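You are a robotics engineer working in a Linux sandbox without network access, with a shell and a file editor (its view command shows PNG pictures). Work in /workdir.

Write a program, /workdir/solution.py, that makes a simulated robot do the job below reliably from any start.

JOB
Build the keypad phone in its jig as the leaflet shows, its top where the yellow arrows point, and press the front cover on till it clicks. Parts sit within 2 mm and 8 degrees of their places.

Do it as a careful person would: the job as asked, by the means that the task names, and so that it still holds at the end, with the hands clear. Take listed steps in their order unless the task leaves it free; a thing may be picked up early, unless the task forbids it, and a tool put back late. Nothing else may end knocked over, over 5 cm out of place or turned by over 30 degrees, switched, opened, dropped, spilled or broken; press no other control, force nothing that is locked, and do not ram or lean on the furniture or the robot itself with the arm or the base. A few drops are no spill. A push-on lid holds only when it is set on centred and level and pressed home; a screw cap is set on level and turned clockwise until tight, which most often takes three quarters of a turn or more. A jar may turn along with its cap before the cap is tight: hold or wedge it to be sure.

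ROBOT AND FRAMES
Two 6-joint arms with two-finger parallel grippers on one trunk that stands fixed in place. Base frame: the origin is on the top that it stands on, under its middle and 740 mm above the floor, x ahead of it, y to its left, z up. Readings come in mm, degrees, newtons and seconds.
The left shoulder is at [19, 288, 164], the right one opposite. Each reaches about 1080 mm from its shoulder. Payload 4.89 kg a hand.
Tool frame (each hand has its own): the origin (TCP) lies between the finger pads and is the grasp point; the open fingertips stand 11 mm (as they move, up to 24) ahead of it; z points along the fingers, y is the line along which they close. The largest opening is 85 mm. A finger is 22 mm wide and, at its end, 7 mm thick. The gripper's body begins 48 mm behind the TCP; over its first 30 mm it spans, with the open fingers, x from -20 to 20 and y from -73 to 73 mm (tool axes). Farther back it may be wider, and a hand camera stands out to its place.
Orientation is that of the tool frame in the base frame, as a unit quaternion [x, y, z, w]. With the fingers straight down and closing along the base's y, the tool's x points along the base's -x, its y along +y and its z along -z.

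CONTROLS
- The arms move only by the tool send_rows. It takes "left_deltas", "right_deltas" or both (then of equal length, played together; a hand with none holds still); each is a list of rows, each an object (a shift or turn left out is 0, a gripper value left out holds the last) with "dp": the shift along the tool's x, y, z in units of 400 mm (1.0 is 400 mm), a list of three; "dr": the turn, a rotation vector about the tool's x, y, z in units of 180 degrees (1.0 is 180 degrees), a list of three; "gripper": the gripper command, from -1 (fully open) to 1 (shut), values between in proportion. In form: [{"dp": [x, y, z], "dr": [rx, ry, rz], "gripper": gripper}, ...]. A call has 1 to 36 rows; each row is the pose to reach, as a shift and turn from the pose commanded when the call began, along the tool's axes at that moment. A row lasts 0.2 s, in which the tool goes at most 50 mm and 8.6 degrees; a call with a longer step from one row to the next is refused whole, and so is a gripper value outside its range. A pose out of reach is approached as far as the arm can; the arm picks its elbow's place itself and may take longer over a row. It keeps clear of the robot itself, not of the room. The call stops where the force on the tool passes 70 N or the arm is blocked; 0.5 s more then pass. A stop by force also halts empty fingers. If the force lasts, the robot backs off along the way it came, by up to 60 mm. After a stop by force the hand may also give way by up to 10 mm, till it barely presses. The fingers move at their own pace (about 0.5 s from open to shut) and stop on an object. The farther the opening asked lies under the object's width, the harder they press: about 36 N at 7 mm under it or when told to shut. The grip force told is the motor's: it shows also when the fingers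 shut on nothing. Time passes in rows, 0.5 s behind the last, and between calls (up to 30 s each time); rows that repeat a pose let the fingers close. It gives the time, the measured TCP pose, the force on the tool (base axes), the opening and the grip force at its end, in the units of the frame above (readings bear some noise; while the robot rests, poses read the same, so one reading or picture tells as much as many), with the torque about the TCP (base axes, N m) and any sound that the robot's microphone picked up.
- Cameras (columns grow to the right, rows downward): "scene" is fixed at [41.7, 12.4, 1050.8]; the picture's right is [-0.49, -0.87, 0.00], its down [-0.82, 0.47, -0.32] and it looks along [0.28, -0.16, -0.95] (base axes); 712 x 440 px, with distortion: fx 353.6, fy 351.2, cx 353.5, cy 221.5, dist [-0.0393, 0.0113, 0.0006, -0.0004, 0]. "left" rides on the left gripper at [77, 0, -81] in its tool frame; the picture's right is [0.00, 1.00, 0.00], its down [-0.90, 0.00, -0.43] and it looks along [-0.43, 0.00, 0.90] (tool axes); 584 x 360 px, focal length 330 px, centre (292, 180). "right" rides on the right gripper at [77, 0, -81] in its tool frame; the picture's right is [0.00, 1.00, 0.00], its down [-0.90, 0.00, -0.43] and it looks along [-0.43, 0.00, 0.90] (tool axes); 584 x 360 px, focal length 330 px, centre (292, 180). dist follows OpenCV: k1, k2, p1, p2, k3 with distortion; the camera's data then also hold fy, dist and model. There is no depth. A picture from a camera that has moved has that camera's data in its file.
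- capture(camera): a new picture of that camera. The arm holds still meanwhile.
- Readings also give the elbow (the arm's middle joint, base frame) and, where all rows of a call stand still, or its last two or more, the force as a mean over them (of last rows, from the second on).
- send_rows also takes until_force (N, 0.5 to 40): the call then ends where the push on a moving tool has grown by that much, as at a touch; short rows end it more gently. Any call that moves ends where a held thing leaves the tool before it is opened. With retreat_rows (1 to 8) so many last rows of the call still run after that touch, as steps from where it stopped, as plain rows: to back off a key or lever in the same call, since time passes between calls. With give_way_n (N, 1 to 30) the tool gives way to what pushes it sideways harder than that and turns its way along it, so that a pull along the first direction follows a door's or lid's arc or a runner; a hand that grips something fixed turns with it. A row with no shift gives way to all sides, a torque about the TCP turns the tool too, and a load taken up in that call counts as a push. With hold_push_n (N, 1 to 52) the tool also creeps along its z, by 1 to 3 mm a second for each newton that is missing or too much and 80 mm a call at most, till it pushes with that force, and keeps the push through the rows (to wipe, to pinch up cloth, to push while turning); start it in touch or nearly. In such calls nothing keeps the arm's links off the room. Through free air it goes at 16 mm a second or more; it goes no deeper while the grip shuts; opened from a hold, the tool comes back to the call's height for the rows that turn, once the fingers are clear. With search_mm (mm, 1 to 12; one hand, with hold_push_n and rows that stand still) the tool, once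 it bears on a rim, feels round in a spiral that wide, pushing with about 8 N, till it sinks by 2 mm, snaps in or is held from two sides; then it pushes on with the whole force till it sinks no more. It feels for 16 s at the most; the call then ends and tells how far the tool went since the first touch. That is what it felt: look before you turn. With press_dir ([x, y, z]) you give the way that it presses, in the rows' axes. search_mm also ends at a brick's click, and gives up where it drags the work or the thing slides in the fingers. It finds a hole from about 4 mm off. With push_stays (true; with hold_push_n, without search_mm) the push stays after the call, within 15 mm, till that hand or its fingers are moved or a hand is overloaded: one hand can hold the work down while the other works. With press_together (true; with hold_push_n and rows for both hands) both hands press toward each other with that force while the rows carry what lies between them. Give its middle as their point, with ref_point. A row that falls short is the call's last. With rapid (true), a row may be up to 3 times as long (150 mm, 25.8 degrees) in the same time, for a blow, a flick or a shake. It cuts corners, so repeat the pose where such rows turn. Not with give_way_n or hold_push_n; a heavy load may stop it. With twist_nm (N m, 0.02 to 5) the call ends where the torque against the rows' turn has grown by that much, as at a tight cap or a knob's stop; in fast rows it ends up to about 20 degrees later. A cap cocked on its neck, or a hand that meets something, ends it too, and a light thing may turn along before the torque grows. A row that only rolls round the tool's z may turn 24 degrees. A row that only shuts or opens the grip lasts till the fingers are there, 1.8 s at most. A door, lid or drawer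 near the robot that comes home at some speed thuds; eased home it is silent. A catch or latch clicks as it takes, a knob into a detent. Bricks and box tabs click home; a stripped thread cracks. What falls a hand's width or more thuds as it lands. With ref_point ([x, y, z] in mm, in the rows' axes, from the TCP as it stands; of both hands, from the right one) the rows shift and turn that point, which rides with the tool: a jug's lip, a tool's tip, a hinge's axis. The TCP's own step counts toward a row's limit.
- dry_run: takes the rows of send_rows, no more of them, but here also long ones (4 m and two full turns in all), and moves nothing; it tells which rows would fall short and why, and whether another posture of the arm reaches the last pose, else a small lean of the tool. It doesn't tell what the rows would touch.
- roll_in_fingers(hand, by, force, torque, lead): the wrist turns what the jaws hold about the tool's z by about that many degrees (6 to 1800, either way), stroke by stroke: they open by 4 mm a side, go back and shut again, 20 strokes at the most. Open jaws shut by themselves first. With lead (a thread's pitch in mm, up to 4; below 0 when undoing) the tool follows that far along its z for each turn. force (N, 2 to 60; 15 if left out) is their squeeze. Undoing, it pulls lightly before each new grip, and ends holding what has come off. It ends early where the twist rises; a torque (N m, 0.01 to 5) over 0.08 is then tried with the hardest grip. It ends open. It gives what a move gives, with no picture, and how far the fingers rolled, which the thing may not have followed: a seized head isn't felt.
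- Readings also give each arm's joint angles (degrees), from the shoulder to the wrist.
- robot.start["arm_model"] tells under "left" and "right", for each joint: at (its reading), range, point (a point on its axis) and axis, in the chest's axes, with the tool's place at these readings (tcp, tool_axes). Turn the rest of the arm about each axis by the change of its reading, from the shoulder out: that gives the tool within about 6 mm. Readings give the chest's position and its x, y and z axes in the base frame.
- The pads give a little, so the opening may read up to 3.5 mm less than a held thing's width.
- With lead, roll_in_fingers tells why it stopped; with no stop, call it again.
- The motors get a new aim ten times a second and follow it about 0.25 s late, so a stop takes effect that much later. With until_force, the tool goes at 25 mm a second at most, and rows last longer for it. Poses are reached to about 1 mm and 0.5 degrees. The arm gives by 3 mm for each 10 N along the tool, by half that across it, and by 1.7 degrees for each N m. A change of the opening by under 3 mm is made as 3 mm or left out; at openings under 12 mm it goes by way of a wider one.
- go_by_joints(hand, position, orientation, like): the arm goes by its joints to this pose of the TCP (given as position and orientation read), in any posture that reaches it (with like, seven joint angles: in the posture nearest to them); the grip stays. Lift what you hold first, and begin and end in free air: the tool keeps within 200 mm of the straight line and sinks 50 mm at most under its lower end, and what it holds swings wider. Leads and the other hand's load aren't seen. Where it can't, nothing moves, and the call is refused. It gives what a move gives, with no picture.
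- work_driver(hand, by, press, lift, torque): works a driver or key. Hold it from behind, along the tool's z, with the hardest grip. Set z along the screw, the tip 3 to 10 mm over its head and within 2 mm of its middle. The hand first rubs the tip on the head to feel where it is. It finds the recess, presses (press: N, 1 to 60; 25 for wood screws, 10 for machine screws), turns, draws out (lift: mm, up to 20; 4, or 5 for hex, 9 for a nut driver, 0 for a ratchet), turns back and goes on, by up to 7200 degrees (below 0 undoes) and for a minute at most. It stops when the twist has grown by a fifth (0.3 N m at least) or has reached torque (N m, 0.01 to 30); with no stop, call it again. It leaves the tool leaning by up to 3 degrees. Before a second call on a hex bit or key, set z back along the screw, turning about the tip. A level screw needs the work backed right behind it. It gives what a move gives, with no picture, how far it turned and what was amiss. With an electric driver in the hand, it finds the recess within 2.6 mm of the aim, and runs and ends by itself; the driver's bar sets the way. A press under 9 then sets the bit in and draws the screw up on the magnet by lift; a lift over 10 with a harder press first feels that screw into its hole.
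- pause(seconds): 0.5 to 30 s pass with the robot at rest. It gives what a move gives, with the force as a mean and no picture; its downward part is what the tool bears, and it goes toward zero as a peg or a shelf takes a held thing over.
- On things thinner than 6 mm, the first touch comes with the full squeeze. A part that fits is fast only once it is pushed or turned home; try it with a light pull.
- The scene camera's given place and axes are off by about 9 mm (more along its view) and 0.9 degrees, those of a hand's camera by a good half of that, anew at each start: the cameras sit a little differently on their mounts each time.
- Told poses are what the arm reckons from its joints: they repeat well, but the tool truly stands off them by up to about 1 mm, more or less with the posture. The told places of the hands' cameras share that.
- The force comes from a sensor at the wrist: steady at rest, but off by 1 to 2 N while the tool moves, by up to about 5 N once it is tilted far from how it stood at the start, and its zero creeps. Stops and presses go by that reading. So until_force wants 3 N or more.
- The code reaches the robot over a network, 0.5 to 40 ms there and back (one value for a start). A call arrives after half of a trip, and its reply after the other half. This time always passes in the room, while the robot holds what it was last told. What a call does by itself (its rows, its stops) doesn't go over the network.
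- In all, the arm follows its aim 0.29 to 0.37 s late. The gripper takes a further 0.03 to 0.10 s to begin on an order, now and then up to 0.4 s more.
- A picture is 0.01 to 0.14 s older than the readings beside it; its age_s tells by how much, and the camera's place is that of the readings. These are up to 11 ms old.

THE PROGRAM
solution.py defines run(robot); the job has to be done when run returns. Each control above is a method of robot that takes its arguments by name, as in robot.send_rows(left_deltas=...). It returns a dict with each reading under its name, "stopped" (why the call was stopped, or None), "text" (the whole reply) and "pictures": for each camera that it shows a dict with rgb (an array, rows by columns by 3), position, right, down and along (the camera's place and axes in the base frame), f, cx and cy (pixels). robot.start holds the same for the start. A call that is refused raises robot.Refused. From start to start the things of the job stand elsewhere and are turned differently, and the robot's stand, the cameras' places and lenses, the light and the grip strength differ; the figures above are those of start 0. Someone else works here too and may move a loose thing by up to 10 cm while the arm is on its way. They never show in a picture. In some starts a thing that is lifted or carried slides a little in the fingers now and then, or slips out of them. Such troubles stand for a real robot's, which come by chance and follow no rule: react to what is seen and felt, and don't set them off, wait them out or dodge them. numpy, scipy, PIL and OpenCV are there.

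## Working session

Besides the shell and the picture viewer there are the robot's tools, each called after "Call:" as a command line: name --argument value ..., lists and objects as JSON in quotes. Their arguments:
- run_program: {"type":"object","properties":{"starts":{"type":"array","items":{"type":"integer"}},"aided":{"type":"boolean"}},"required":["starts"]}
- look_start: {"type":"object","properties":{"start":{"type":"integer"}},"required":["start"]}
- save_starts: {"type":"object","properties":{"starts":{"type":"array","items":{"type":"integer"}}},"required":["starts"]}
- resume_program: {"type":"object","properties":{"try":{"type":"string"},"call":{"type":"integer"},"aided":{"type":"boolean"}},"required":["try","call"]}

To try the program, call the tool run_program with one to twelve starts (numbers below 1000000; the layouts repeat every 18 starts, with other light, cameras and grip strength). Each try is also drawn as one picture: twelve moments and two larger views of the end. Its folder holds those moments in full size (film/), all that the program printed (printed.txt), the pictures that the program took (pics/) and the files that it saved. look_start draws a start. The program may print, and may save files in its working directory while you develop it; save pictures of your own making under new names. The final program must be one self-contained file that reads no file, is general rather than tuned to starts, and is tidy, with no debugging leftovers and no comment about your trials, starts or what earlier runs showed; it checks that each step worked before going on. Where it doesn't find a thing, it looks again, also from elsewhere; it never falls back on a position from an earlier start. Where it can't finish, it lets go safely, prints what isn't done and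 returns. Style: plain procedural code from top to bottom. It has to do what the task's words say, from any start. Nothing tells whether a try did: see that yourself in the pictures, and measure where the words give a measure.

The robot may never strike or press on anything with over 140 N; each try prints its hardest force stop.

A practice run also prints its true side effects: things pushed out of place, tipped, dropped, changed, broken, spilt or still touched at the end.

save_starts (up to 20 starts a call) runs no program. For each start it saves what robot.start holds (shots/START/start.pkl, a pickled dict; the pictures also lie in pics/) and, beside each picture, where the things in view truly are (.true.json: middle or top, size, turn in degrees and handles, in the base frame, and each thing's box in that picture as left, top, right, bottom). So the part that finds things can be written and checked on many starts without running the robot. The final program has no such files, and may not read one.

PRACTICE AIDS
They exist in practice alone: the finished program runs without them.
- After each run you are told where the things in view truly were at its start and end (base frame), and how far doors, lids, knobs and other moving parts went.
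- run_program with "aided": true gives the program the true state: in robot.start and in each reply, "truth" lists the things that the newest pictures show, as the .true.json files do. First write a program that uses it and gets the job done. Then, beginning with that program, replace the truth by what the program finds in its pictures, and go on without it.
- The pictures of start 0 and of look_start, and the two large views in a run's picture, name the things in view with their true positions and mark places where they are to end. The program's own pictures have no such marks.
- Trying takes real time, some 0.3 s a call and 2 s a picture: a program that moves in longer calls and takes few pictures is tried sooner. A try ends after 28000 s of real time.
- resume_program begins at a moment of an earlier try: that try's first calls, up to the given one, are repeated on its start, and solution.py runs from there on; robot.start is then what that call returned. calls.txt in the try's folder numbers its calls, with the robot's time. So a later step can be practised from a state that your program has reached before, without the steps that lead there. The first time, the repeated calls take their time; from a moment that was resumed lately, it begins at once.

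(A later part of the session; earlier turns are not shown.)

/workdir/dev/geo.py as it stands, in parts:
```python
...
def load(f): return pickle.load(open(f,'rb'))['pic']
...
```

View /workdir/pics/scenes1.png

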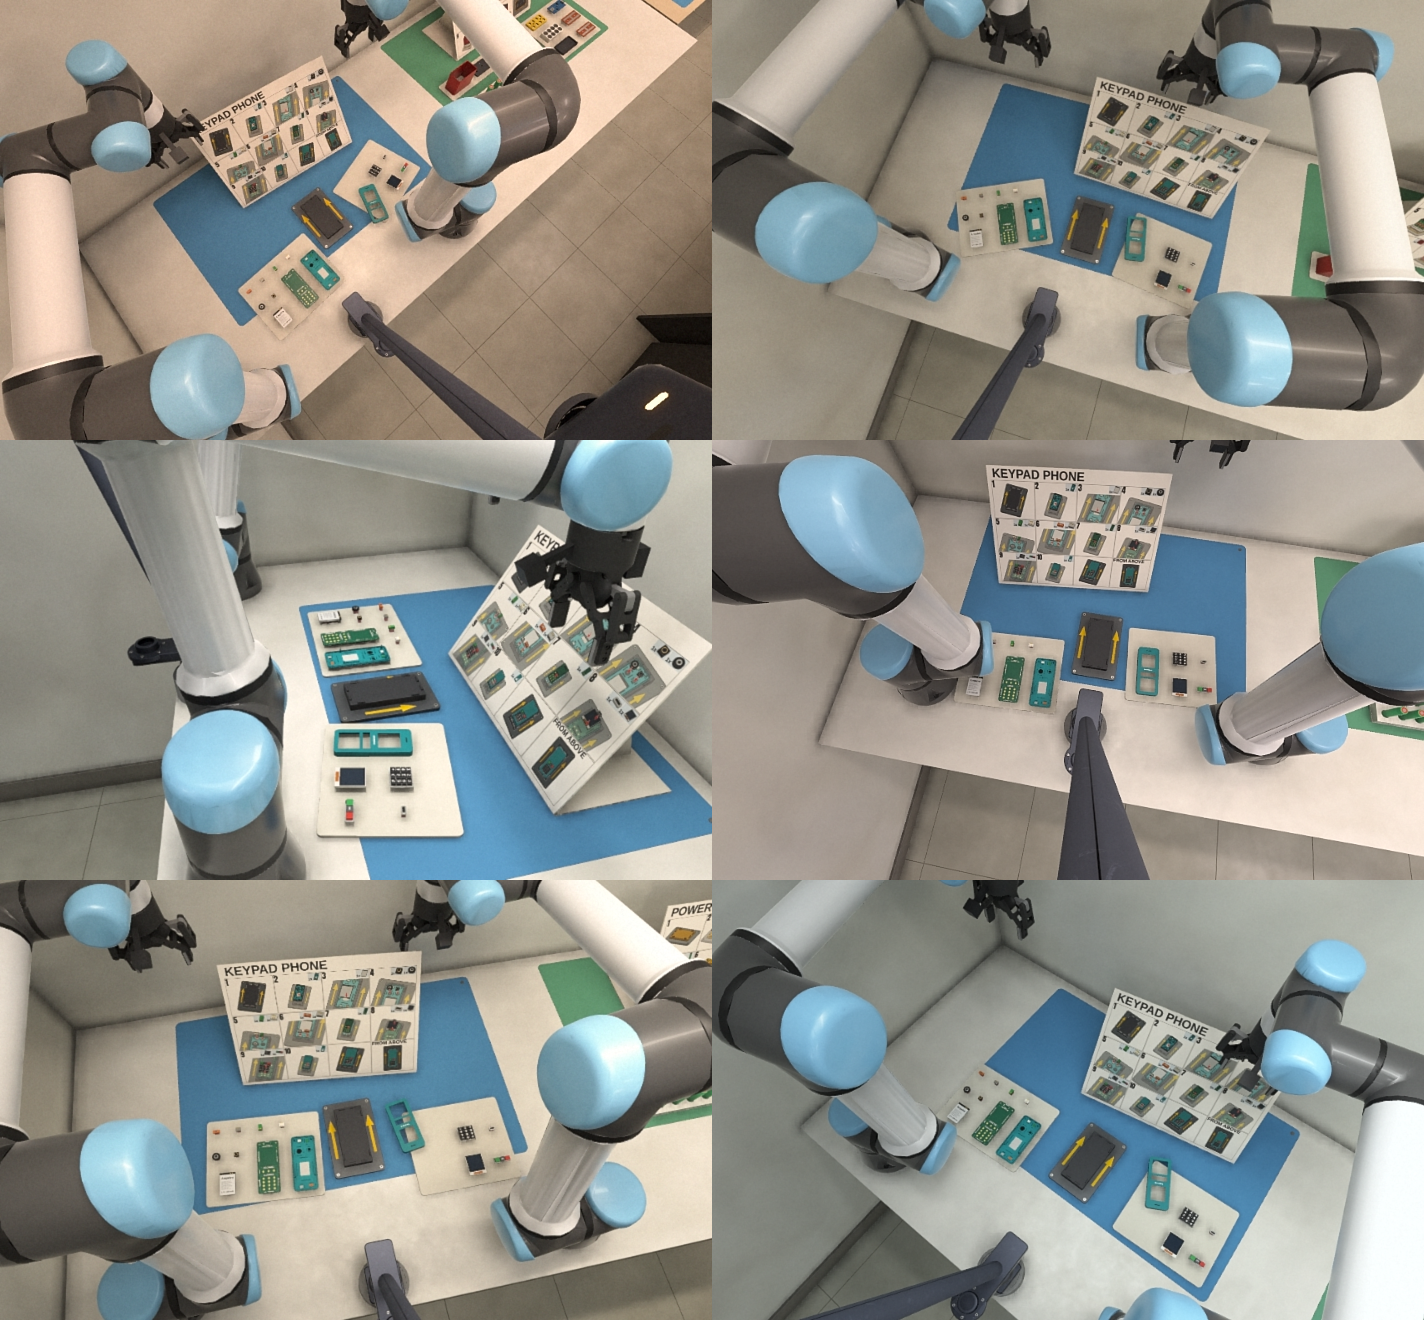

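```bash
mkdir -p /workdir/src; cd /workdir/src; cat > a_head.py <<'E'
"""Builds the keypad phone in its jig and presses the front cover on.

Lengths are in mm, angles in degrees, poses are 4 x 4 matrices. A part's own frame has
its origin in the middle of its foot, x toward the phone's top, y to the left and z up.
"""
import cv2
import numpy as np
from scipy.optimize import least_squares
from scipy.spatial.transform import Rotation


# ---------------------------------------------------------------- poses

def frame(x=0.0, y=0.0, z=0.0, yaw=0.0):
    return nudge(np.eye(4), [x, y, z, 0, 0, yaw])


def nudge(pose, step):
    """The pose after a shift and a turn (rotation vector) along its own axes."""
    change = np.eye(4)
    change[:3, :3] = Rotation.from_rotvec(step[3:], degrees=True).as_matrix()
    change[:3, 3] = step[:3]
    return pose @ change


def step_between(a, b):
    """The step that nudges pose a into pose b."""
    change = np.linalg.inv(a) @ b
    return np.r_[change[:3, 3], Rotation.from_matrix(change[:3, :3]).as_rotvec(degrees=True)]


def shifted(pose, x=0.0, y=0.0, z=0.0):
    """The pose moved along the base's axes."""
    return frame(x, y, z) @ pose


def transform(pose, points):
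    return np.asarray(points, float) @ pose[:3, :3].T + pose[:3, 3]


def yaw_of(pose):
    return np.degrees(np.arctan2(pose[1, 0], pose[0, 0]))


def tilt_of(pose):
    return np.degrees(np.arccos(min(abs(pose[2, 2]), 1.0)))


def wrap(angle, period=360.0):
    return (angle + period / 2) % period - period / 2


E
cat > b_models.py <<'E'
# ---------------------------------------------------------------- what the things look like

def rect(x, y, length, width, z, colour, corner=0.5):
    """A patch of one colour on a thing; the colour None makes it a window."""
    outline = np.array([[1, 1], [-1, 1], [-1, -1], [1, -1]]) * [length / 2, width / 2] + [x, y]
    return outline, z, colour, corner


def disc(x, y, diameter, z, colour):
    angles = np.radians(np.arange(0, 360, 22.5))
    return np.c_[np.cos(angles), np.sin(angles)] * diameter * 0.51 + [x, y], z, colour, 0.0


def arrow(y, z, colour):
    half = np.array([[19.6, 9.3], [19.6, 3.2], [-45.3, 3.2]])
    return np.vstack([[[48.3, 0]], half, half[::-1] * [1, -1]]) + [0, y], z, colour, 1.2


def log_colour(rgb):
    return np.log(np.asarray(rgb, np.float32) + 15)


def make_model(patches, outlined=True):
    """Paints the patches over each other and samples their edges and their colours.

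    An edge's normal points away from its inner colour. Its contrast is zero where it
    borders on whatever lies behind the thing.
    """
    low, high = patches[0][0].min(0), patches[0][0].max(0)
    origin, scale = low - 3, 5
    colours = [None] + list(dict.fromkeys(p[2] for p in patches if p[2]))
    painting = np.zeros(((high - low + 6) * scale).astype(int)[::-1], np.uint8)
    heights = np.zeros(painting.shape, np.float32)
    for outline, z, colour, _ in patches:
        corners = [np.round((outline - origin) * scale).astype(np.int32)]
        cv2.fillPoly(painting, corners, colours.index(colour))
        cv2.fillPoly(heights, corners, z)

    edges = []
    for outline, z, colour, corner in patches if outlined else patches[1:]:
        for a, b in zip(outline, np.roll(outline, -1, 0)):
            length = np.linalg.norm(b - a)
            along = (b - a) / length
            count = max(1, round(1.3 * np.sqrt(max(length - 2 * corner, 0))))
            for t in corner + (np.arange(count) + 0.5) / count * (length - 2 * corner):
                point, normal = a + t * along, np.array([along[1], -along[0]])
                cells = np.round((point + np.outer([-0.4, 0.4], normal) - origin) * scale).astype(int)
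                inner, outer = painting[cells[:, 1], cells[:, 0]]
                if inner == outer or colours[inner] != colour:
                    continue
                if not inner:
                    inner, outer, normal = outer, inner, -normal
                contrast = log_colour(colours[outer or inner]) - log_colour(colours[inner])
                edges.append([*point, z, *normal, 0, *contrast, inner * 16 + outer if outer else 0])
    edges = np.array(edges)
    kinds, counts = np.unique(edges[:, 9], return_inverse=True, return_counts=True)[1:]

    spots = []
    for index in range(1, len(colours)):
        depth = cv2.distanceTransform((painting == index).astype(np.uint8), cv2.DIST_L2, 5)
        rows, columns = np.nonzero(depth >= min(0.75 * depth.max(), 2.5 * scale))
        chosen = np.linspace(0, len(rows) - 1, 9).astype(int)
        rows, columns = rows[chosen], columns[chosen]
        spots.append((log_colour(colours[index]), np.c_[np.c_[columns, rows] / scale + origin, heights[rows, columns]]))
    return {"points": edges[:, :3], "normals": edges[:, 3:6], "contrast": edges[:, 6:9].astype(np.float32),
            "kinds": kinds, "weights": 1 / (counts[kinds] * len(counts)), "spots": spots,
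            "size": high - low, "level": float(np.median(edges[:, 2]))}


BLACK, WHITE, GOLD, TEAL = (32, 33, 35), (224, 228, 234), (228, 192, 105), (48, 150, 165)
GREEN, ORANGE, PALE, GREY = (55, 133, 76), (205, 104, 34), (190, 192, 197), (120, 122, 126)
SCREWS = [(x, y) for x in (-82, 82) for y in (-49, 49)]

JIG = make_model([rect(0, 0, 180, 113, 8.5, (80, 80, 83)), arrow(44, 8.5, (215, 170, 25)), arrow(-44, 8.5, (215, 170, 25))]
                 + [disc(x, y, 7.3, 8.7, PALE) for x, y in SCREWS], outlined=False)
MODELS = {
    "rear shell": make_model([
        rect(0, 0, 126, 54, 3.5, TEAL, 9), rect(-13.6, 0, 30.2, 20.7, 1.6, PALE), disc(28.2, 10, 11.4, 1.6, BLACK),
        rect(30.2, -13, 5.7, 5.7, 1.6, BLACK), rect(53.1, 8, 5.8, 7.6, 1.6, PALE), rect(51.2, -9, 8.3, 4.7, 1.6, GREEN),
        rect(-53.5, 10, 5.7, 6.9, 1.6, PALE), rect(-51.6, -12, 4.6, 9.4, 1.6, ORANGE)]),
    "battery": make_model([
        rect(0, 0, 50, 34, 5, PALE, 2), rect(23, 0, 4, 34, 5, BLACK),
        rect(22.9, -6.7, 3, 2.4, 5, GOLD), rect(22.9, -10.8, 3, 2.4, 5, GOLD)]),
    "loudspeaker": make_model([disc(0, 0, 18, 5, BLACK), disc(0, 0, 10.3, 5, GREY), disc(0, 0, 4.75, 5, BLACK)]),
    "camera": make_model([rect(0, 0, 10, 10, 5, BLACK, 1), disc(0, 0, 7.8, 5, (181, 156, 99)), disc(0, 0, 5.25, 5, (49, 54, 74))]),
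    "torch": make_model([
        rect(0, 0, 9, 12, 5, WHITE, 1), rect(-2.3, 2, 2.5, 1.8, 5, GOLD), rect(-2.3, -2, 2.5, 1.8, 5, GOLD),
        rect(3.8, 0, 1.4, 5.6, 5, (219, 198, 83))]),
    "headphone socket": make_model([rect(0, 0, 14, 8, 5, GREEN, 1), rect(-4.2, 2, 2.7, 2, 5, GOLD), rect(-4.2, -2, 2.7, 2, 5, GOLD)]),
    "charging socket": make_model([rect(0, 0, 9, 11, 5, GREY, 1), rect(2.7, 2, 2.6, 1.8, 5, GOLD), rect(2.7, -2, 2.6, 1.8, 5, GOLD)]),
    "motor": make_model([rect(0, 0, 7, 15, 5, ORANGE, 1), rect(0, 0, 3.8, 6, 5, GREY)]),
    "main board": make_model([rect(0, 0, 120, 49, 1.2, (50, 100, 75), 7)] + [
        disc(x, y, 5, 1.2, (248, 225, 140)) for x in (-10.5, -26.5, -34.5, -42.5, -50.5) for y in (-11.7, 0, 11.7)]),
    "display": make_model([rect(0, 0, 46, 38, 4, WHITE, 1.5), rect(3, 0, 37.3, 35, 4, (35, 42, 65)), rect(-19.5, 0, 4.3, 19.6, 4, (200, 120, 60))]),
    "earpiece": make_model([rect(0, 0, 7, 14, 4, PALE, 2), rect(0, 0, 3.4, 9.7, 4, BLACK, 1)]),
    "call key strip": make_model([
        rect(0, 0, 9.8, 34.4, 6, (70, 72, 76)), rect(0, 11.7, 9.8, 11, 6, (50, 160, 75)), rect(0, -11.7, 9.8, 11, 6, (205, 50, 45))]),
    "keypad": make_model([rect(0, 0, 31, 34.5, 6, BLACK, 1)] + [
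        rect(x, y, 4.4, 2.8, 6, GREY) for x in (-12, -4, 4, 12) for y in (-11.7, 0, 11.7)]),
    "front cover": make_model([
        rect(0, 0, 126, 54, 10.3, TEAL, 9), rect(54, 0, 1.6, 11.7, 10.3, BLACK), rect(26.1, 0, 35.6, 33.6, 10.3, None, 1),
        rect(-10.6, 0, 12, 36.8, 10.3, None, 1), rect(-38.5, 0, 34, 37, 10.3, None, 1)]),
}
BLOCK_TOP = 21.5


E
cat > c_see.py <<'E'
# ---------------------------------------------------------------- seeing

DOWN = np.diag([-1.0, 1.0, -1.0, 1.0])
TOLD_MOUNT = nudge(frame(76.9, 0.1, -81.4, 90), [0, 0, 0, -25.45, 0, 0])
LEVEL, UPRIGHT, FREE = [9, 9, 0, 0, 0, 9], [9, 9, 9, 0, 0, 9], [9, 9, 9, 3, 3, 9]
mounts = {}


def tip_length(opening):
    """How far the fingertips stand ahead of the TCP; they swing on an arc."""
    return np.sqrt(57.0 ** 2 - (opening / 2 - 5.5) ** 2) - 32.6


def make_view(hand, picture, position, opening):
    """A picture with the tool's pose and a mask of the pixels that the fingers leave free."""
    tool = frame(*position)
    axes = np.array([picture["right"], picture["down"], picture["along"]]).T
    tool[:3, :3] = Rotation.from_matrix(axes @ TOLD_MOUNT[:3, :3].T).as_matrix()
    view = {"hand": hand, "tool": tool, "rgb": np.asarray(picture["rgb"], np.float32), "f": picture["f"],
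            "centre": np.array([picture["cx"], picture["cy"]]) - 0.5}
    free = np.ones(view["rgb"].shape[:2], np.uint8)
    tip, gap = tip_length(opening), opening / 2
    section = [(gap, tip), (gap + 8, tip), (gap + 22, tip - 25), (gap + 30, tip - 60), (gap, tip - 60)]
    for side in (-1, 1):
        finger = [(x, side * y, z) for x in (-11.5, 11.5) for y, z in section]
        pixels = project(view, transform(tool, finger))
        cv2.fillConvexPoly(free, cv2.convexHull(np.round(pixels).astype(np.int32)), 0)
    view["free"] = cv2.erode(free, np.ones((5, 5), np.uint8), borderValue=0)
    return view


def camera_of(view):
    return view["tool"] @ mounts.get(view["hand"], TOLD_MOUNT)


def project(view, points):
    camera = camera_of(view)
    local = (points - camera[:3, 3]) @ camera[:3, :3]
    return local[..., :2] / np.maximum(local[..., 2:], 1.0) * view["f"] + view["centre"]


def sample(image, pixels, mode=cv2.INTER_LINEAR):
    return cv2.remap(image, np.asarray(pixels, np.float32), None, mode)


def footprint(view, z):
    """Where the picture's corners lie on the level z."""
    camera = camera_of(view)
    corners = np.array([[1, 1], [1, -1], [-1, -1], [-1, 1]]) * view["centre"] / view["f"]
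    rays = np.c_[corners, np.ones(4)] @ camera[:3, :3].T
    return (camera[:3, 3] + rays * (z - camera[2, 3]) / np.minimum(rays[:, 2:], -0.4))[:, :2]


def likeness(logs, colour):
    """How well log colours match one colour: strict about hue, lenient about brightness."""
    difference = logs - colour
    brightness = difference.mean(-1)
    hue = (difference * difference).sum(-1) - 3 * brightness * brightness
    spread = 0.16 + 0.4 * np.linalg.norm(colour - colour.mean())
    return np.exp(-hue / (2 * spread ** 2) - (brightness + 0.1) ** 2 / (2 * 0.6 ** 2))


def search(view, model, foot, centre=None, radius=0.0, yaws=None, count=1):
    """The best level poses of a model in a view, found on a plan of the view at the model's height."""
    z, extent = foot + model["level"], np.linalg.norm(model["size"]) / 2
    cell = float(np.clip(extent / 35, 0.6, 1.5))
    corners = footprint(view, z)
    low, high = corners.min(0), corners.max(0)
    if centre is not None:
        low, high = np.maximum(low, centre[:2] - radius), np.minimum(high, centre[:2] + radius)
    if (high - low).min() < 2 * cell:
        return []
    if yaws is None:
        yaws = np.linspace(0, 360, max(24, round(2.2 * extent / cell)), endpoint=False)
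    pad = int(extent / cell) + 2
    nx, ny = ((high - low) / cell).astype(int)
    xs, ys = (low[i] + cell * np.arange(-pad, n + pad) for i, n in enumerate((nx, ny)))
    pixels = project(view, np.dstack([*np.meshgrid(xs, ys), np.full((len(ys), len(xs)), z)]))
    blur = 0.35 * cell * view["f"] / (camera_of(view)[2, 3] - z)
    logs = log_colour(sample(cv2.GaussianBlur(view["rgb"], (0, 0), blur), pixels))
    box = np.ones((3, 3), np.uint8)
    hidden = cv2.erode(sample(view["free"], pixels, cv2.INTER_NEAREST), box) == 0
    gx, gy = (cv2.Sobel(logs, cv2.CV_32F, d, 1 - d, scale=0.25) for d in (1, 0))
    xx, xy, yy = (np.einsum("ijk,ijk->ij", a, b) for a, b in ((gx, gx), (gx, gy), (gy, gy)))

    answers = {}
    for kind in range(model["kinds"].max() + 1):
        contrast = model["contrast"][model["kinds"] == kind][0]
        size = np.linalg.norm(contrast)
        power = np.maximum(xx + yy, max(0.3 * size, 0.12) ** 2)
        if size:
            ax, ay = (g @ (contrast / size) / np.sqrt(power) for g in (gx, gy))
        for way in range(16):
            c, s = float(np.cos(way * np.pi / 8)), float(np.sin(way * np.pi / 8))
            answer = np.maximum(c * ax + s * ay, 0) if size else (c * c * xx + 2 * c * s * xy + s * s * yy) / power
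            answers[kind, way] = cv2.dilate(np.where(hidden, np.float32(0.3), answer * answer), box)
    colours = [np.where(hidden, 0.3, likeness(logs, colour)).astype(np.float32) for colour, _ in model["spots"]]

    best, best_yaw = np.zeros((ny, nx), np.float32), np.zeros((ny, nx), np.float32)
    for yaw in yaws:
        turn = frame(yaw=yaw)
        ways = np.round((np.degrees(np.arctan2(*model["normals"][:, 1::-1].T)) + yaw) / 22.5).astype(int) % 16
        terms = [(answers[kind, way], 0.6 * weight) for kind, way, weight in zip(model["kinds"], ways, model["weights"])]
        terms += [(colour, 0.4 / len(colours) / len(spots)) for colour, (_, spots) in zip(colours, model["spots"]) for _ in spots]
        places = np.vstack([model["points"]] + [spots for _, spots in model["spots"]])
        score = np.zeros((ny, nx), np.float32)
        for (image, weight), (i, j) in zip(terms, np.round(transform(turn, places)[:, :2] / cell).astype(int) + pad):
            cv2.scaleAdd(image[j:j + ny, i:i + nx], weight, score, dst=score)
        best_yaw[score > best] = yaw
        best = np.maximum(best, score)

    poses = []
    for _ in range(count):
        j, i = np.unravel_index(best.argmax(), best.shape)
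        if best[j, i] > 0.4:
            poses.append(frame(low[0] + i * cell, low[1] + j * cell, foot, best_yaw[j, i]))
        cv2.circle(best, (int(i), int(j)), int(model["size"].min() / cell), 0, -1)
    return poses


def in_sight(view, points, boxes):
    """Which points are in the picture and hidden by neither the fingers nor one of the boxes."""
    seen = sample(view["free"], project(view, points)[None], cv2.INTER_NEAREST)[0] > 0
    for pose, size in boxes:
        inverse = np.linalg.inv(pose)
        start, eye = transform(inverse, points), transform(inverse, camera_of(view)[:3, 3])
        half = np.array([size[0] / 2 + 1, size[1] / 2 + 1, 0])
        crossings = (np.array([-half, half + [0, 0, size[2]]])[:, None] - start) / (eye - start + 1e-9)
        seen &= np.maximum(crossings.min(0).max(1), 0) >= crossings.max(0).min(1)
    return seen


def find_edges(view, model, pose, reach, boxes):
    """Looks for each of the model's edges within reach (pixels) across its expected place."""
    points, normals = transform(pose, model["points"]), model["normals"] @ pose[:3, :3].T
    size = np.linalg.norm(model["contrast"], axis=1)
    to_eye = camera_of(view)[:3, 3] - points
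    wall_shows = (normals * to_eye).sum(1) > 0.06 * to_eye[:, 2]
    seen = in_sight(view, points, boxes) & ~(wall_shows & (size == 0))
    pixels = project(view, points)
    along = project(view, points + 0.2 * np.cross(pose[:3, 2], normals)) - pixels
    along /= np.linalg.norm(along, axis=1, keepdims=True) + 1e-9
    across = along[:, ::-1] * [-1, 1]
    offsets = np.arange(-reach - 1.5, reach + 1.6, 0.5)
    lines = pixels[:, None] + across[:, None] * offsets[:, None]
    profile = sum(sample(view["rgb"], lines + k * along[:, None], cv2.INTER_CUBIC) for k in (-0.7, 0, 0.7)).clip(0) / 3
    rise = profile[:, 4:] - profile[:, :-4]
    jump = log_colour(profile[:, 4:]) - log_colour(profile[:, :-4])
    strength = np.linalg.norm(jump, axis=2)
    expected = model["contrast"] / np.maximum(size, 1e-6)[:, None]
    agreement = np.where(size[:, None] > 0, (jump * expected[:, None]).sum(2) / (strength + 1e-6), 1.0)
    slope = np.linalg.norm(rise, axis=2) * (agreement > 0.5)
    offsets = offsets[2:-2]
    left, middle, right = slope[:, :-2], slope[:, 1:-1], slope[:, 2:]
    peaks = (middle >= left) & (middle > right) & (strength[:, 1:-1] > np.maximum(0.15 * size, 0.07)[:, None])
    merit = peaks * np.sqrt(middle) * np.exp(-(offsets[1:-1] / (reach + 0.5)) ** 2)
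    rows, best = np.arange(len(points)), merit.argmax(1)
    left, middle, right = left[rows, best], middle[rows, best], right[rows, best]
    offset = offsets[best + 1] + 0.25 * (left - right) / np.minimum(left - 2 * middle + right, -1e-6)
    found = seen & (merit[rows, best] > 0)
    return {"seen": seen, "found": found, "offset": offset, "points": model["points"][found],
            "pixels": (pixels + across * offset[:, None])[found], "across": across[found]}


def edge_misfit(views, edges, pose):
    return np.concatenate([((project(view, transform(pose, e["points"])) - e["pixels"]) * e["across"]).sum(1)
                           for view, e in zip(views, edges)])


def refine(views, model, pose, freedom=LEVEL, boxes=(), reaches=(4, 2.5, 1.5)):
    """Fits the pose to the edges in the views; freedom is the leeway along and about its axes."""
    freedom = np.array(freedom, float)
    for reach in reaches:
        edges = [find_edges(view, model, pose, reach, boxes) for view in views]
        solution = least_squares(lambda x: np.r_[edge_misfit(views, edges, nudge(pose, x * freedom)), x],
                                 np.zeros(6), loss="cauchy", f_scale=reach / 3, max_nfev=12, xtol=1e-3, ftol=1e-3)
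        pose = nudge(pose, solution.x * freedom)
    return pose


def quality(view, model, pose, boxes=()):
    """From 0 to 1: how well the view bears out the model's edges and colours at this pose."""
    edges = find_edges(view, model, pose, 1.5, boxes)
    weights = model["weights"] * edges["seen"]
    hits = edges["found"] * np.exp(-(edges["offset"] / 1.3) ** 4)
    matches = []
    for colour, spots in model["spots"]:
        spots = transform(pose, spots)
        spots = spots[in_sight(view, spots, boxes)]
        if len(spots):
            matches.append(likeness(log_colour(sample(view["rgb"], project(view, spots)[None])), colour).mean())
    if not matches:
        return 0.0
    return float(weights @ hits / max(weights.sum(), 0.4) * np.sqrt(np.mean(matches) * np.sqrt(min(matches))))


def spot(view, model, foot, centre=None, radius=0.0, yaws=None, boxes=(), count=3):
    """The places in a view that look like the model, as (quality, pose), the best first."""
    poses = [refine([view], model, pose, LEVEL, boxes) for pose in search(view, model, foot, centre, radius, yaws, count)]
    return sorted(((quality(view, model, pose, boxes), pose) for pose in poses), key=lambda hit: -hit[0])


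E
cat > /workdir/dev/tl.py <<'E'
# offline helpers
import sys,glob,pickle,time,types
import numpy as np, cv2
np.set_printoptions(precision=2,suppress=True,linewidth=170)
src=''.join(open(f).read() for f in sorted(glob.glob('/workdir/src/[a-y]_*.py')))
M=types.ModuleType('M'); exec(compile(src,'sol','exec'),M.__dict__)
def oldview(f,hand):
    d=pickle.load(open(f,'rb')); r=d['r']
    return M.make_view(hand,d['pic'],r[hand+'_position'],r[hand+'_opening'])
def draw(view,items,sc=2,boxes=(),crop=None):
    im=cv2.resize(np.clip(view['rgb'],0,255).astype(np.uint8)[:,:,::-1],None,fx=sc,fy=sc,interpolation=cv2.INTER_CUBIC).copy()
    cs,_=cv2.findContours(cv2.resize(view['free'],None,fx=sc,fy=sc,interpolation=cv2.INTER_NEAREST),cv2.RETR_LIST,cv2.CHAIN_APPROX_NONE)
    cv2.drawContours(im,cs,-1,(255,0,255),1)
    for model,pose in items:
        e=M.find_edges(view,model,pose,1.5,boxes)
        px=(M.project(view,M.transform(pose,model['points']))+.5)*sc-.5
        for p,s,f,o in zip(px,e['seen'],e['found'],e['offset']):
            if s and abs(p).max()<1e4: cv2.circle(im,tuple(np.round(p).astype(int).tolist()),1,(0,255,0) if f and abs(o)<1 else (0,0,255),-1)
    if crop is not None:
        c=((M.project(view,crop[0])+.5)*sc).astype(int); w=crop[1]
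        im=cv2.getRectSubPix(im,(w,w),(float(c[0]),float(c[1])))
    return im[::-1,::-1].copy()
def grid(ims,cols):
    ims=list(ims)
    while len(ims)%cols: ims.append(ims[0]*0)
    return np.vstack([np.hstack(ims[i:i+cols]) for i in range(0,len(ims),cols)])
def ps(T): return np.r_[T[:3,3],M.yaw_of(T),M.tilt_of(T)]
E
cat > /workdir/dev/t3.py <<'E'
from tl import *
for h,c in(('right','cal0R'),('left','cal0L')):
    cal=np.load(f'/workdir/dev/{c}.npy'); print(cal); M.mounts[h]=M.nudge(M.TOLD_MOUNT,cal[:6])
ims=[]
for f,h in [('004_start0/A00','right'),('004_start0/P00','right'),('004_start0/P05','right'),('005_start0/A00','left'),('005_start0/P06','left'),('005_start0/G-1','left')]:
    v=oldview(f'/workdir/runs/{f}.pkl',h); items=[]
    print(f)
    for n,m in list(M.MODELS.items())+[('jig',M.JIG)]:
        t=time.time(); hits=M.spot(v,m,{'jig':0,'front cover':5}.get(n,13))
        if hits: print(f'  {n:18s} {time.time()-t:.2f}s',[round(q,2) for q,_ in hits],ps(hits[0][1]))
        if hits and hits[0][0]>.4: items.append((m,hits[0][1]))
    ims.append(draw(v,items,1.5))
cv2.imwrite('/workdir/pics/a.png',grid(ims,2))
E
cd /workdir/dev; python3 t3.py
```

```text
[-1.71 -2.75  3.19  0.19 -0.48  0.36  0.5 ]
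[-2.1  -9.   -0.89  0.67  0.75 -0.4   0.02]
004_start0/A00
  rear shell         0.29s [0.88, 0.2, 0.12] [262.44  45.61  13.     6.91   0.  ]
  battery            0.21s [0.89, 0.39, 0.17] [212.53 210.95  13.     7.46   0.  ]
  loudspeaker        0.34s [0.21, 0.13, 0.09] [ 300.92  140.84   13.   -101.65    0.  ]
  camera             0.22s [0.74, 0.17, 0.1] [ 279.6   198.98   13.   -176.84    0.  ]
  torch              0.17s [0.78, 0.17, 0.07] [351.94 101.69  13.     6.82   0.  ]
  headphone socket   0.13s [0.86, 0.39, 0.34] [345.55 151.17  13.     4.65   0.  ]
  charging socket    0.13s [0.57, 0.31, 0.22] [233.69 205.17  13.     6.72   0.  ]
  motor              0.17s [0.73, 0.26, 0.06] [333.6  251.08  13.     5.2    0.  ]
  main board         0.33s [0.93, 0.67, 0.14] [253.18 125.06  13.     6.81   0.  ]
  display            0.31s [0.22, 0.17, 0.16] [215.45 116.91  13.    97.9    0.  ]
  earpiece           0.16s [0.37, 0.36, 0.34] [237.2  198.14  13.    14.6    0.  ]
  call key strip     0.32s [0.41, 0.15, 0.08] [356.22 -38.76  13.   -17.38   0.  ]
  keypad             0.45s [0.14, 0.09, 0.07] [249.28 -49.05  13.   -89.45   0.  ]
  front cover        0.20s [0.24, 0.17, 0.07] [295.93  16.95   5.   -83.03   0.  ]
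  jig                0.55s [0.14, 0.12] [ 322.27  235.41    0.   -131.99    0.  ]
004_start0/P00
  battery            0.16s [0.84, 0.14, 0.12] [212.54 210.05  13.     6.7    0.  ]
  loudspeaker        0.26s [0.83, 0.12, 0.11] [274.46 242.87  13.    14.51   0.  ]
  camera             0.16s [0.69, 0.25, 0.17] [279.75 198.1   13.   -83.08   0.  ]
  torch              0.13s [0.2, 0.17, 0.15] [ 220.38  220.21   13.   -146.81    0.  ]
  headphone socket   0.11s [0.29, 0.28, 0.24] [234.66 138.67  13.   170.93   0.  ]
  charging socket    0.10s [0.55, 0.26, 0.24] [233.74 203.86  13.     6.05   0.  ]
  motor              0.11s [0.14, 0.13, 0.12] [231.11 203.32  13.    93.95   0.  ]
  main board         0.27s [0.94, 0.63, 0.1] [253.15 124.43  13.     7.04   0.  ]
  display            0.21s [0.2, 0.1, 0.08] [269.4  124.95  13.    96.7    0.  ]
  earpiece           0.10s [0.3, 0.27, 0.24] [ 235.65  211.74   13.   -173.74    0.  ]
  keypad             0.30s [0.13, 0.12, 0.11] [ 221.39  211.65   13.   -171.84    0.  ]
  front cover        0.15s [0.19, 0.18, 0.15] [181.81 205.99   5.     7.13   0.  ]
004_start0/P05
  rear shell         0.24s [0.22] [354.98 196.78  13.   -79.86   0.  ]
  battery            0.15s [0.14, 0.13, 0.13] [269.52 130.96  13.    84.34   0.  ]
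  loudspeaker        0.22s [0.69, 0.11, 0.09] [274.05 243.16  13.   -17.03   0.  ]
  camera             0.14s [0.21, 0.2, 0.17] [279.46 198.28  13.    97.     0.  ]
  torch              0.12s [0.23, 0.18, 0.1] [280.51 198.12  13.    98.08   0.  ]
  headphone socket   0.09s [0.95, 0.26, 0.26] [345.68 150.94  13.     9.66   0.  ]
  charging socket    0.09s [0.71, 0.57, 0.31] [339.74 200.54  13.     5.63   0.  ]
  motor              0.09s [0.92, 0.22, 0.15] [333.67 250.31  13.     6.4    0.  ]
  main board         0.22s [0.15, 0.12, 0.07] [256.18 133.87  13.    -5.41   0.  ]
  display            0.18s [0.15, 0.14, 0.07] [281.04 131.95  13.   -83.45   0.  ]
  earpiece           0.10s [0.36, 0.36, 0.29] [275.86 250.13  13.    87.62   0.  ]
  call key strip     0.16s [0.22] [ 338.97  164.02   13.   -171.16    0.  ]
  keypad             0.25s [0.12, 0.12, 0.08] [295.27 143.53  13.     7.38   0.  ]
  front cover        0.15s [0.13, 0.13, 0.08] [228.44 236.36   5.     7.17   0.  ]
  jig                0.30s [0.1, 0.07] [220.19 120.29   0.    21.52   0.  ]
005_start0/A00
  rear shell         0.33s [0.84, 0.24, 0.16] [262.33  45.43  13.     7.51   0.  ]
  battery            0.24s [0.95, 0.39, 0.14] [211.69 209.89  13.     7.2    0.  ]
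  loudspeaker        0.37s [0.9, 0.21, 0.11] [ 273.23  243.13   13.   -150.37    0.  ]
  camera             0.23s [0.76, 0.3, 0.25] [278.8  198.22  13.   -88.49   0.  ]
  torch              0.19s [0.76, 0.36, 0.31] [350.68 101.8   13.     8.3    0.  ]
  headphone socket   0.14s [0.95, 0.56, 0.34] [344.71 151.    13.     4.58   0.  ]
  charging socket    0.13s [0.63, 0.33, 0.27] [232.96 203.65  13.     6.66   0.  ]
  motor              0.15s [0.15, 0.14, 0.13] [239.75 143.35  13.    97.66   0.  ]
  main board         0.30s [0.85, 0.46, 0.18] [252.82 124.39  13.     7.3    0.  ]
  display            0.26s [0.21, 0.16, 0.16] [215.16 116.68  13.   100.4    0.  ]
  earpiece           0.15s [0.54, 0.39, 0.29] [ 234.51  212.48   13.   -172.36    0.  ]
  call key strip     0.30s [0.07, 0.05, 0.04] [355.19 149.79  13.    89.91   0.  ]
  keypad             0.43s [0.12, 0.11, 0.09] [270.97 240.75  13.   -78.71   0.  ]
  front cover        0.18s [0.56, 0.28, 0.08] [251.35  18.58   5.    89.94   0.  ]
  jig                0.57s [0.15] [201.58 307.72   0.   -66.68   0.  ]
005_start0/P06
  rear shell         0.39s [0.12, 0.11, 0.06] [ 244.71 -269.03   13.     -7.95    0.  ]
  battery            0.30s [0.27, 0.24, 0.21] [ 309.53 -385.12   13.     66.29    0.  ]
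  loudspeaker        0.59s [0.42, 0.39, 0.32] [ 327.34 -343.29   13.   -123.52    0.  ]
  camera             0.34s [0.27, 0.26, 0.25] [ 315.64 -356.44   13.    160.52    0.  ]
  torch              0.25s [0.18, 0.16, 0.11] [ 227.53 -334.28   13.   -116.17    0.  ]
  headphone socket   0.20s [0.38, 0.32, 0.28] [ 239.26 -401.16   13.     -4.89    0.  ]
  charging socket    0.18s [0.35, 0.32, 0.25] [ 240.36 -410.05   13.   -103.46    0.  ]
  motor              0.24s [0.24, 0.21, 0.12] [ 226.1  -334.4    13.     -4.86    0.  ]
  main board         0.48s [0.15, 0.15, 0.1] [ 276.96 -345.4    13.    178.38    0.  ]
  display            0.39s [0.87, 0.24, 0.21] [ 244.47 -348.97   13.     -3.27    0.  ]
  earpiece           0.20s [0.73, 0.59, 0.47] [ 314.53 -413.65   13.     -2.3     0.  ]
  call key strip     0.43s [0.77, 0.37, 0.2] [ 240.72 -410.58   13.     -2.3     0.  ]
  keypad             0.59s [0.62, 0.17, 0.11] [ 319.01 -353.79   13.     -3.51    0.  ]
  front cover        0.25s [0.22, 0.22, 0.2] [ 272.92 -272.63    5.     -9.91    0.  ]
  jig                0.72s [0.11] [ 333.54 -458.42    0.    127.45    0.  ]
005_start0/G-1
  battery            0.15s [0.16, 0.14, 0.06] [261.88 -44.94  13.   -87.12   0.  ]
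  loudspeaker        0.25s [0.16, 0.14, 0.08] [ 259.45  -75.7    13.   -133.4     0.  ]
  camera             0.18s [0.12, 0.1, 0.1] [ 255.16 -114.42   13.     87.27    0.  ]
  torch              0.15s [0.22, 0.19, 0.12] [ 335.19 -139.55   13.     -2.14    0.  ]
  headphone socket   0.14s [0.26, 0.22, 0.1] [395.32 -45.45  13.   107.64   0.  ]
  charging socket    0.12s [0.33, 0.25, 0.24] [ 334.01 -140.98   13.     90.2     0.  ]
  motor              0.12s [0.25, 0.22, 0.2] [ 335.88 -138.94   13.     92.85    0.  ]
  earpiece           0.11s [0.36, 0.3, 0.27] [ 253.83 -114.95   13.     -0.65    0.  ]
  keypad             0.26s [0.19, 0.11, 0.09] [256.92 -60.07  13.   -89.7    0.  ]
  front cover        0.14s [0.2, 0.2, 0.1] [229.25 -23.11   5.   -58.96   0.  ]
  jig                0.43s [0.49] [ 321.3  -100.36    0.      0.35    0.  ]
```

View /workdir/pics/a.png

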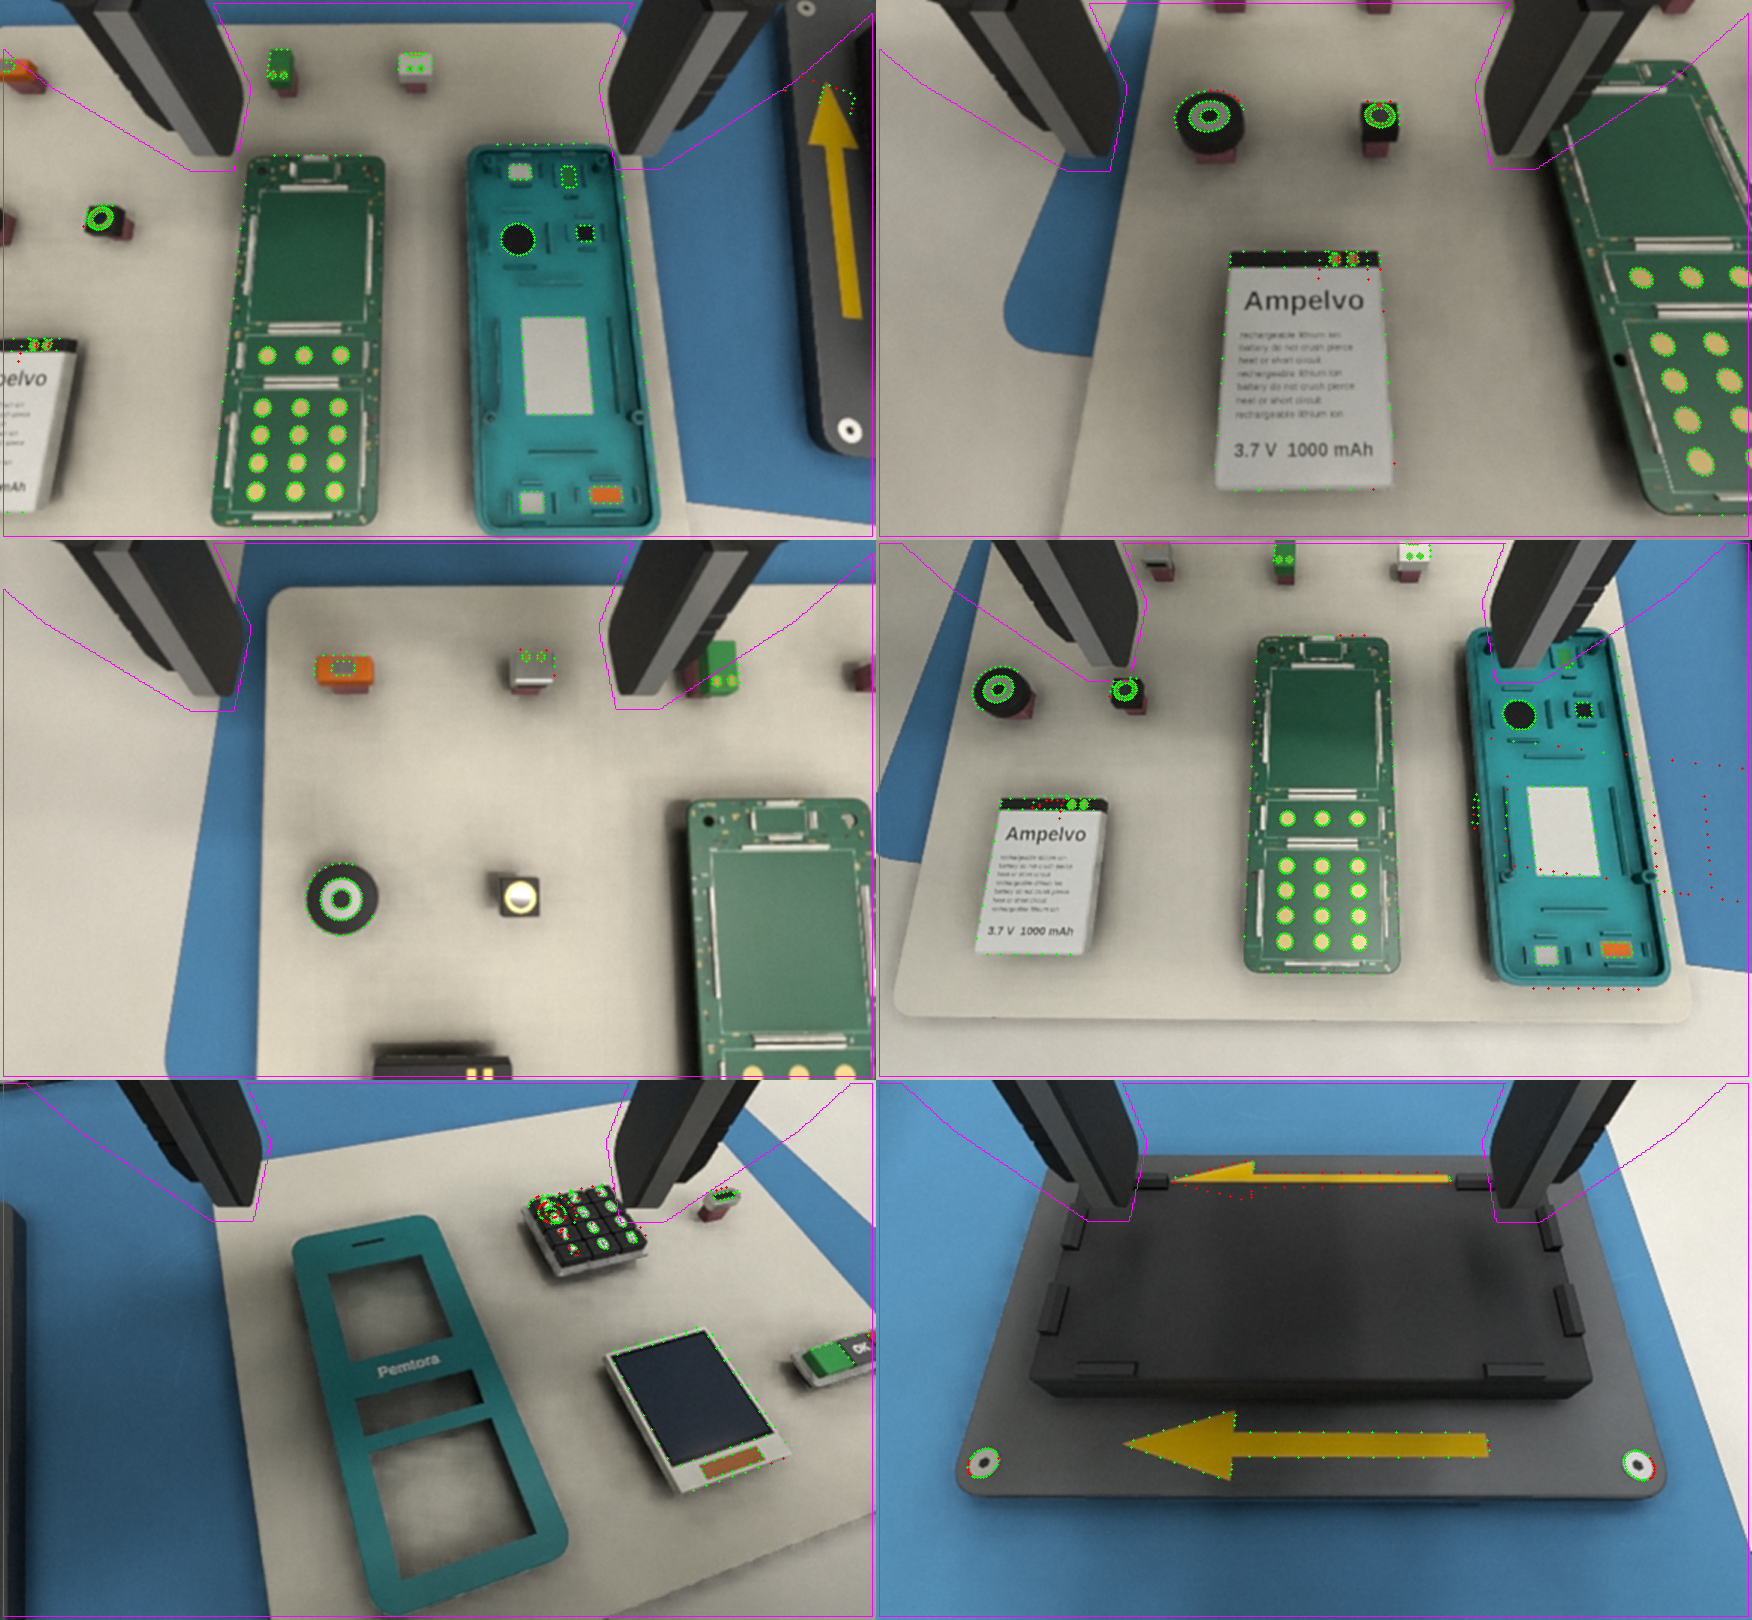

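```bash
cd /workdir/dev; cat e4.py; head -c 2500 ../runs/006_start0/printed.txt; python3 - <<'E'
import pickle
s=pickle.load(open('/workdir/shots/0/start.pkl','rb'))
print(s.keys()); print(s['arm_model']['left']); print({k:(v if k!='rgb' else v.shape) for k,v in s['pictures']['left'].items()})
E
```

```text
def run(robot):
    S['r']=robot.start
    h='left'
    np.set_printoptions(precision=2,suppress=True,linewidth=150)
    C=list(pose(h))
    def go(p,R,n=1,hold=0,**kw):
        d=C[1].T@(p-C[0]); rv=Rot.from_matrix(C[1].T@R).as_rotvec(degrees=True)
        rows=[{'dp':list(d*i/n/400),'dr':list(rv*i/n/180)} for i in list(range(1,n+1))+[n]*hold]
        t0=S['r']['time']
        r=upd(robot.send_rows(left_deltas=rows,**kw)); C[:]=[p,R]
        print('d',round(np.linalg.norm(d),1),round(np.linalg.norm(rv),1),'n',n,hold,'err',pose(h)[0]-p,Rot.from_matrix(pose(h)[1]@R.T).as_rotvec(degrees=True),round(r['time']-t0,1),r['stopped'],r['left_force'])
    p=np.array([320,-110,100.]); R=Rz(-90)@DOWN
    go(np.array([320,0,300.]),DOWN,10)
    go(p,R,12)
    rng=np.random.default_rng(0)
    for d in [0.2,0.5,1,2,3,5,10,20,40]:
        for k in range(6):
            v=rng.normal(size=3); v*=d/np.linalg.norm(v)
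            go(C[0]+v*(1 if (p-C[0])@v>0 else -1),R,1 if k<3 else 4)
    for k in range(4): go(C[0],R)
    for a in [0.2,0.2,0.5,0.5,1,1,3,3]: go(C[0],Rz(a)@C[1])
    for k in range(4): go(C[0]+[0,0,-5],C[1],5,until_force=4)
    for k in range(4): go(C[0]+[0,0,5],C[1],5,4)
    print(robot.dry_run(left_deltas=[{'dp':[0.1,0,0]},{'dp':[0.7,0,0]},{'dp':[1.7,0,0]}]))
d 259.8 0.2 n 10 0 err [ 0.   0.3 -0.3] [0. 0. 0.] 2.6 None [0.5, 0.3, 0.0]
d 228.3 90.0 n 12 0 err [-0.1 -0.2 -0.1] [ 0.08  0.08 -0.4 ] 3.0 None [-0.2, 0.7, 0.3]
d 0.2 0.0 n 1 0 err [-0.16 -0.04  0.19] [-0.    0.16 -0.16] 0.8 None [-0.3, 0.9, 0.1]
d 0.2 0.0 n 1 0 err [-0.19  0.12  0.08] [-0.    0.16 -0.16] 0.8 None [0.1, 0.8, 0.2]
d 0.2 0.0 n 1 0 err [-0.34  0.02  0.06] [-0.    0.16 -0.16] 0.8 None [-0.1, 0.7, 0.3]
d 0.2 0.0 n 4 0 err [-0.16  0.1   0.06] [-0.    0.16 -0.16] 1.4 None [-0.1, 0.8, 0.3]
d 0.2 0.0 n 4 0 err [-0.34  0.09  0.06] [-0.    0.16 -0.16] 1.4 None [0.0, 0.7, 0.3]
d 0.2 0.0 n 4 0 err [-0.19  0.2   0.03] [-0.    0.16 -0.16] 1.4 None [-0.2, 0.7, 0.3]
d 0.5 0.0 n 1 0 err [-0.37 -0.26  0.08] [-0.    0.16 -0.16] 0.8 None [0.0, 0.8, 0.0]
d 0.5 0.0 n 1 0 err [-0.81 -0.05  0.07] [-0.    0.16 -0.16] 0.8 None [0.0, 0.7, 0.3]
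d 0.5 0.0 n 1 0 err [-0.42 -0.01 -0.34] [-0.    0.16 -0.16] 0.7 None [-0.2, 0.8, 0.3]
d 0.5 0.0 n 4 0 err [ 0.02  0.21 -0.45] [-0.    0.16 -0.16] 1.4 None [-0.3, 0.7, 0.4]
d 0.5 0.0 n 4 0 err [-0.47  0.11 -0.53] [-0.    0.16 -0.16] 1.4 None [-0.2, 0.8, 0.1]
d 0.5 0.0 n 4 0 err [-0.07  0.27 -0.27] [-0.    0.16 -0.16] 1.4 None [-0.1, 0.8, 0.3]
d 1.0 0.0 n 1 0 err [ 0.19 -0.46 -0.6 ] [-0.    0.16 -0.16] 0.8 None [-0.1, 1.1, 0.0]
d 1.0 0.0 n 1 0 err [-0.2  -0.37  0.11] [-0.    0.16 -0.16] 0.8 None [0.7, 0.6, -0.2]
d 1.0 0.0 n 1 0 err [-0.16  0.24 -0.06] [-0.    0.16 -0.16] 0.8 None [0.6, 0.9, -0.1]
d 1.0 0.0 n 4 0 err [0.47 0.64 0.05] [-0.    0.16 -0.16] 1.4 None [0.1, 0.8, -0.3]
d 1.0 0.0 n 4 0 err [0.77 0.23 0.  ] [-0.    0.16 -0.16] 1.4 None [0.2, 0.4, 0.4]
d 1.0 0.0 n 4 0 err [ 0.25 -0.17 -0.27] [-0.    0.16 -0.16] 1.4 None [0.3, 0.8, 0.0]
d 2.0 0.0 n 1 0 err [-0.07  0.59 -0.67] [-0.    0.16 -0.16] 0.8 None [0.0, 0.9, 0.2]
d 2.0 0.0 n 1 0 err [-0.06 -0.26 -0.83] [-0.    0.16 -0.16] 0.8 None [0.1, 1.0, -0.1]
d 2.0 0.0 n 1 0 err [ 0.25  0.63 -0.16] [-0.    0.16 -0.16] 0.7 None [-0.1, 1.1, -0.2]
d 2.0 0.0 n 4 0 err [ 0.32 -0.46  0.04] [-0.    0.16 -0.16] 1.4 None [-0.1, 0.5, 0.1]
d 2.0 0.0 n 4 0 err [ 0.39  0.57 -0.57] [-0.    0.16 -0.16] 1.4 None [0.6, 0.5, 0.5]
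d 2.0 0.0 n 4 0 err [ 0.18 -0.39 -0.88] [-0.    0.16 -0.16] 1.4 None [-0.1, 0.8, 0.5]
d 3.0 0.0 n 1 0 err [-0.44  0.16 -0.36] [-0.    0.16 -0.16] 0.8 None [0.7, 0.7, 0.2]
d 3.0 0.0 n 1 0 err [-0.07 -0.11 -0.06] [ 0.    0.   -0.16] 0.8 None [0.5, 0.7, -0.3]
d 3.0 0.0 n 1 0 err [ 0.16  0.51 -0.54] [-0.    0.16 -0.16] 0.8 None [0.5, 0.4, -0.1]
d 3.0 0.0 n 4 0 err [ 0.3   0dict_keys(['stopped', 'text', 'time', 'left_position', 'left_orientation', 'left_force', 'left_torque', 'left_opening', 'left_grasp_force', 'left_joint angles', 'left_elbow', 'right_position', 'right_orientation', 'right_force', 'right_torque', 'right_opening', 'right_grasp_force', 'right_joint angles', 'right_elbow', 'chest position', 'chest axes', 'pictures', 'arm_model'])
{'at': [17.24, 8.15, 0.0, 87.15, 95.28, 89.88, 17.23], 'range': [[-170.0, 170.0], [-95.0, 112.0], [0.0, 0.0], [2.0, 164.0], [-66.0, 273.0], [-170.0, 170.0], [-175.0, 175.0]], 'point': [[60.0, 420.0, 0.0], [19.1, 288.2, 0.0], [19.1, 288.2, 0.0], [115.5, 395.5, 420.7], [488.3, 279.8, 384.5], [450.6, 158.5, 384.5], [546.0, 128.6, 284.5]], 'axis': [[0.0, 0.0, -1.0], [0.2964, 0.9551, 0.0], [0.0, 0.0, 0.0], [0.2964, 0.9551, 0.0], [-0.2964, -0.9551, 0.0], [0.9551, -0.2964, -0.0004], [0.001, 0.0019, 1.0]], 'slides': [False, False, False, False, False, False, False], 'tcp': [545.9, 128.4, 142.4], 'tool_axes': [[-1.0, 0.0002, 0.001], [0.0002, 1.0, -0.0019], [-0.001, -0.0019, -1.0]]}
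{'position': array([467.8, 129.1, 387.7]), 'right': array([-0.0013,  1.    , -0.0016]), 'down': array([0.9035, 0.0018, 0.4284]), 'along': array([ 4.284e-01, -9.000e-04, -9.035e-01]), 'f': 329.9, 'cx': 292.0, 'cy': 180.0, 'age_s': 0.053, 'rgb': (360, 584, 3)}
```

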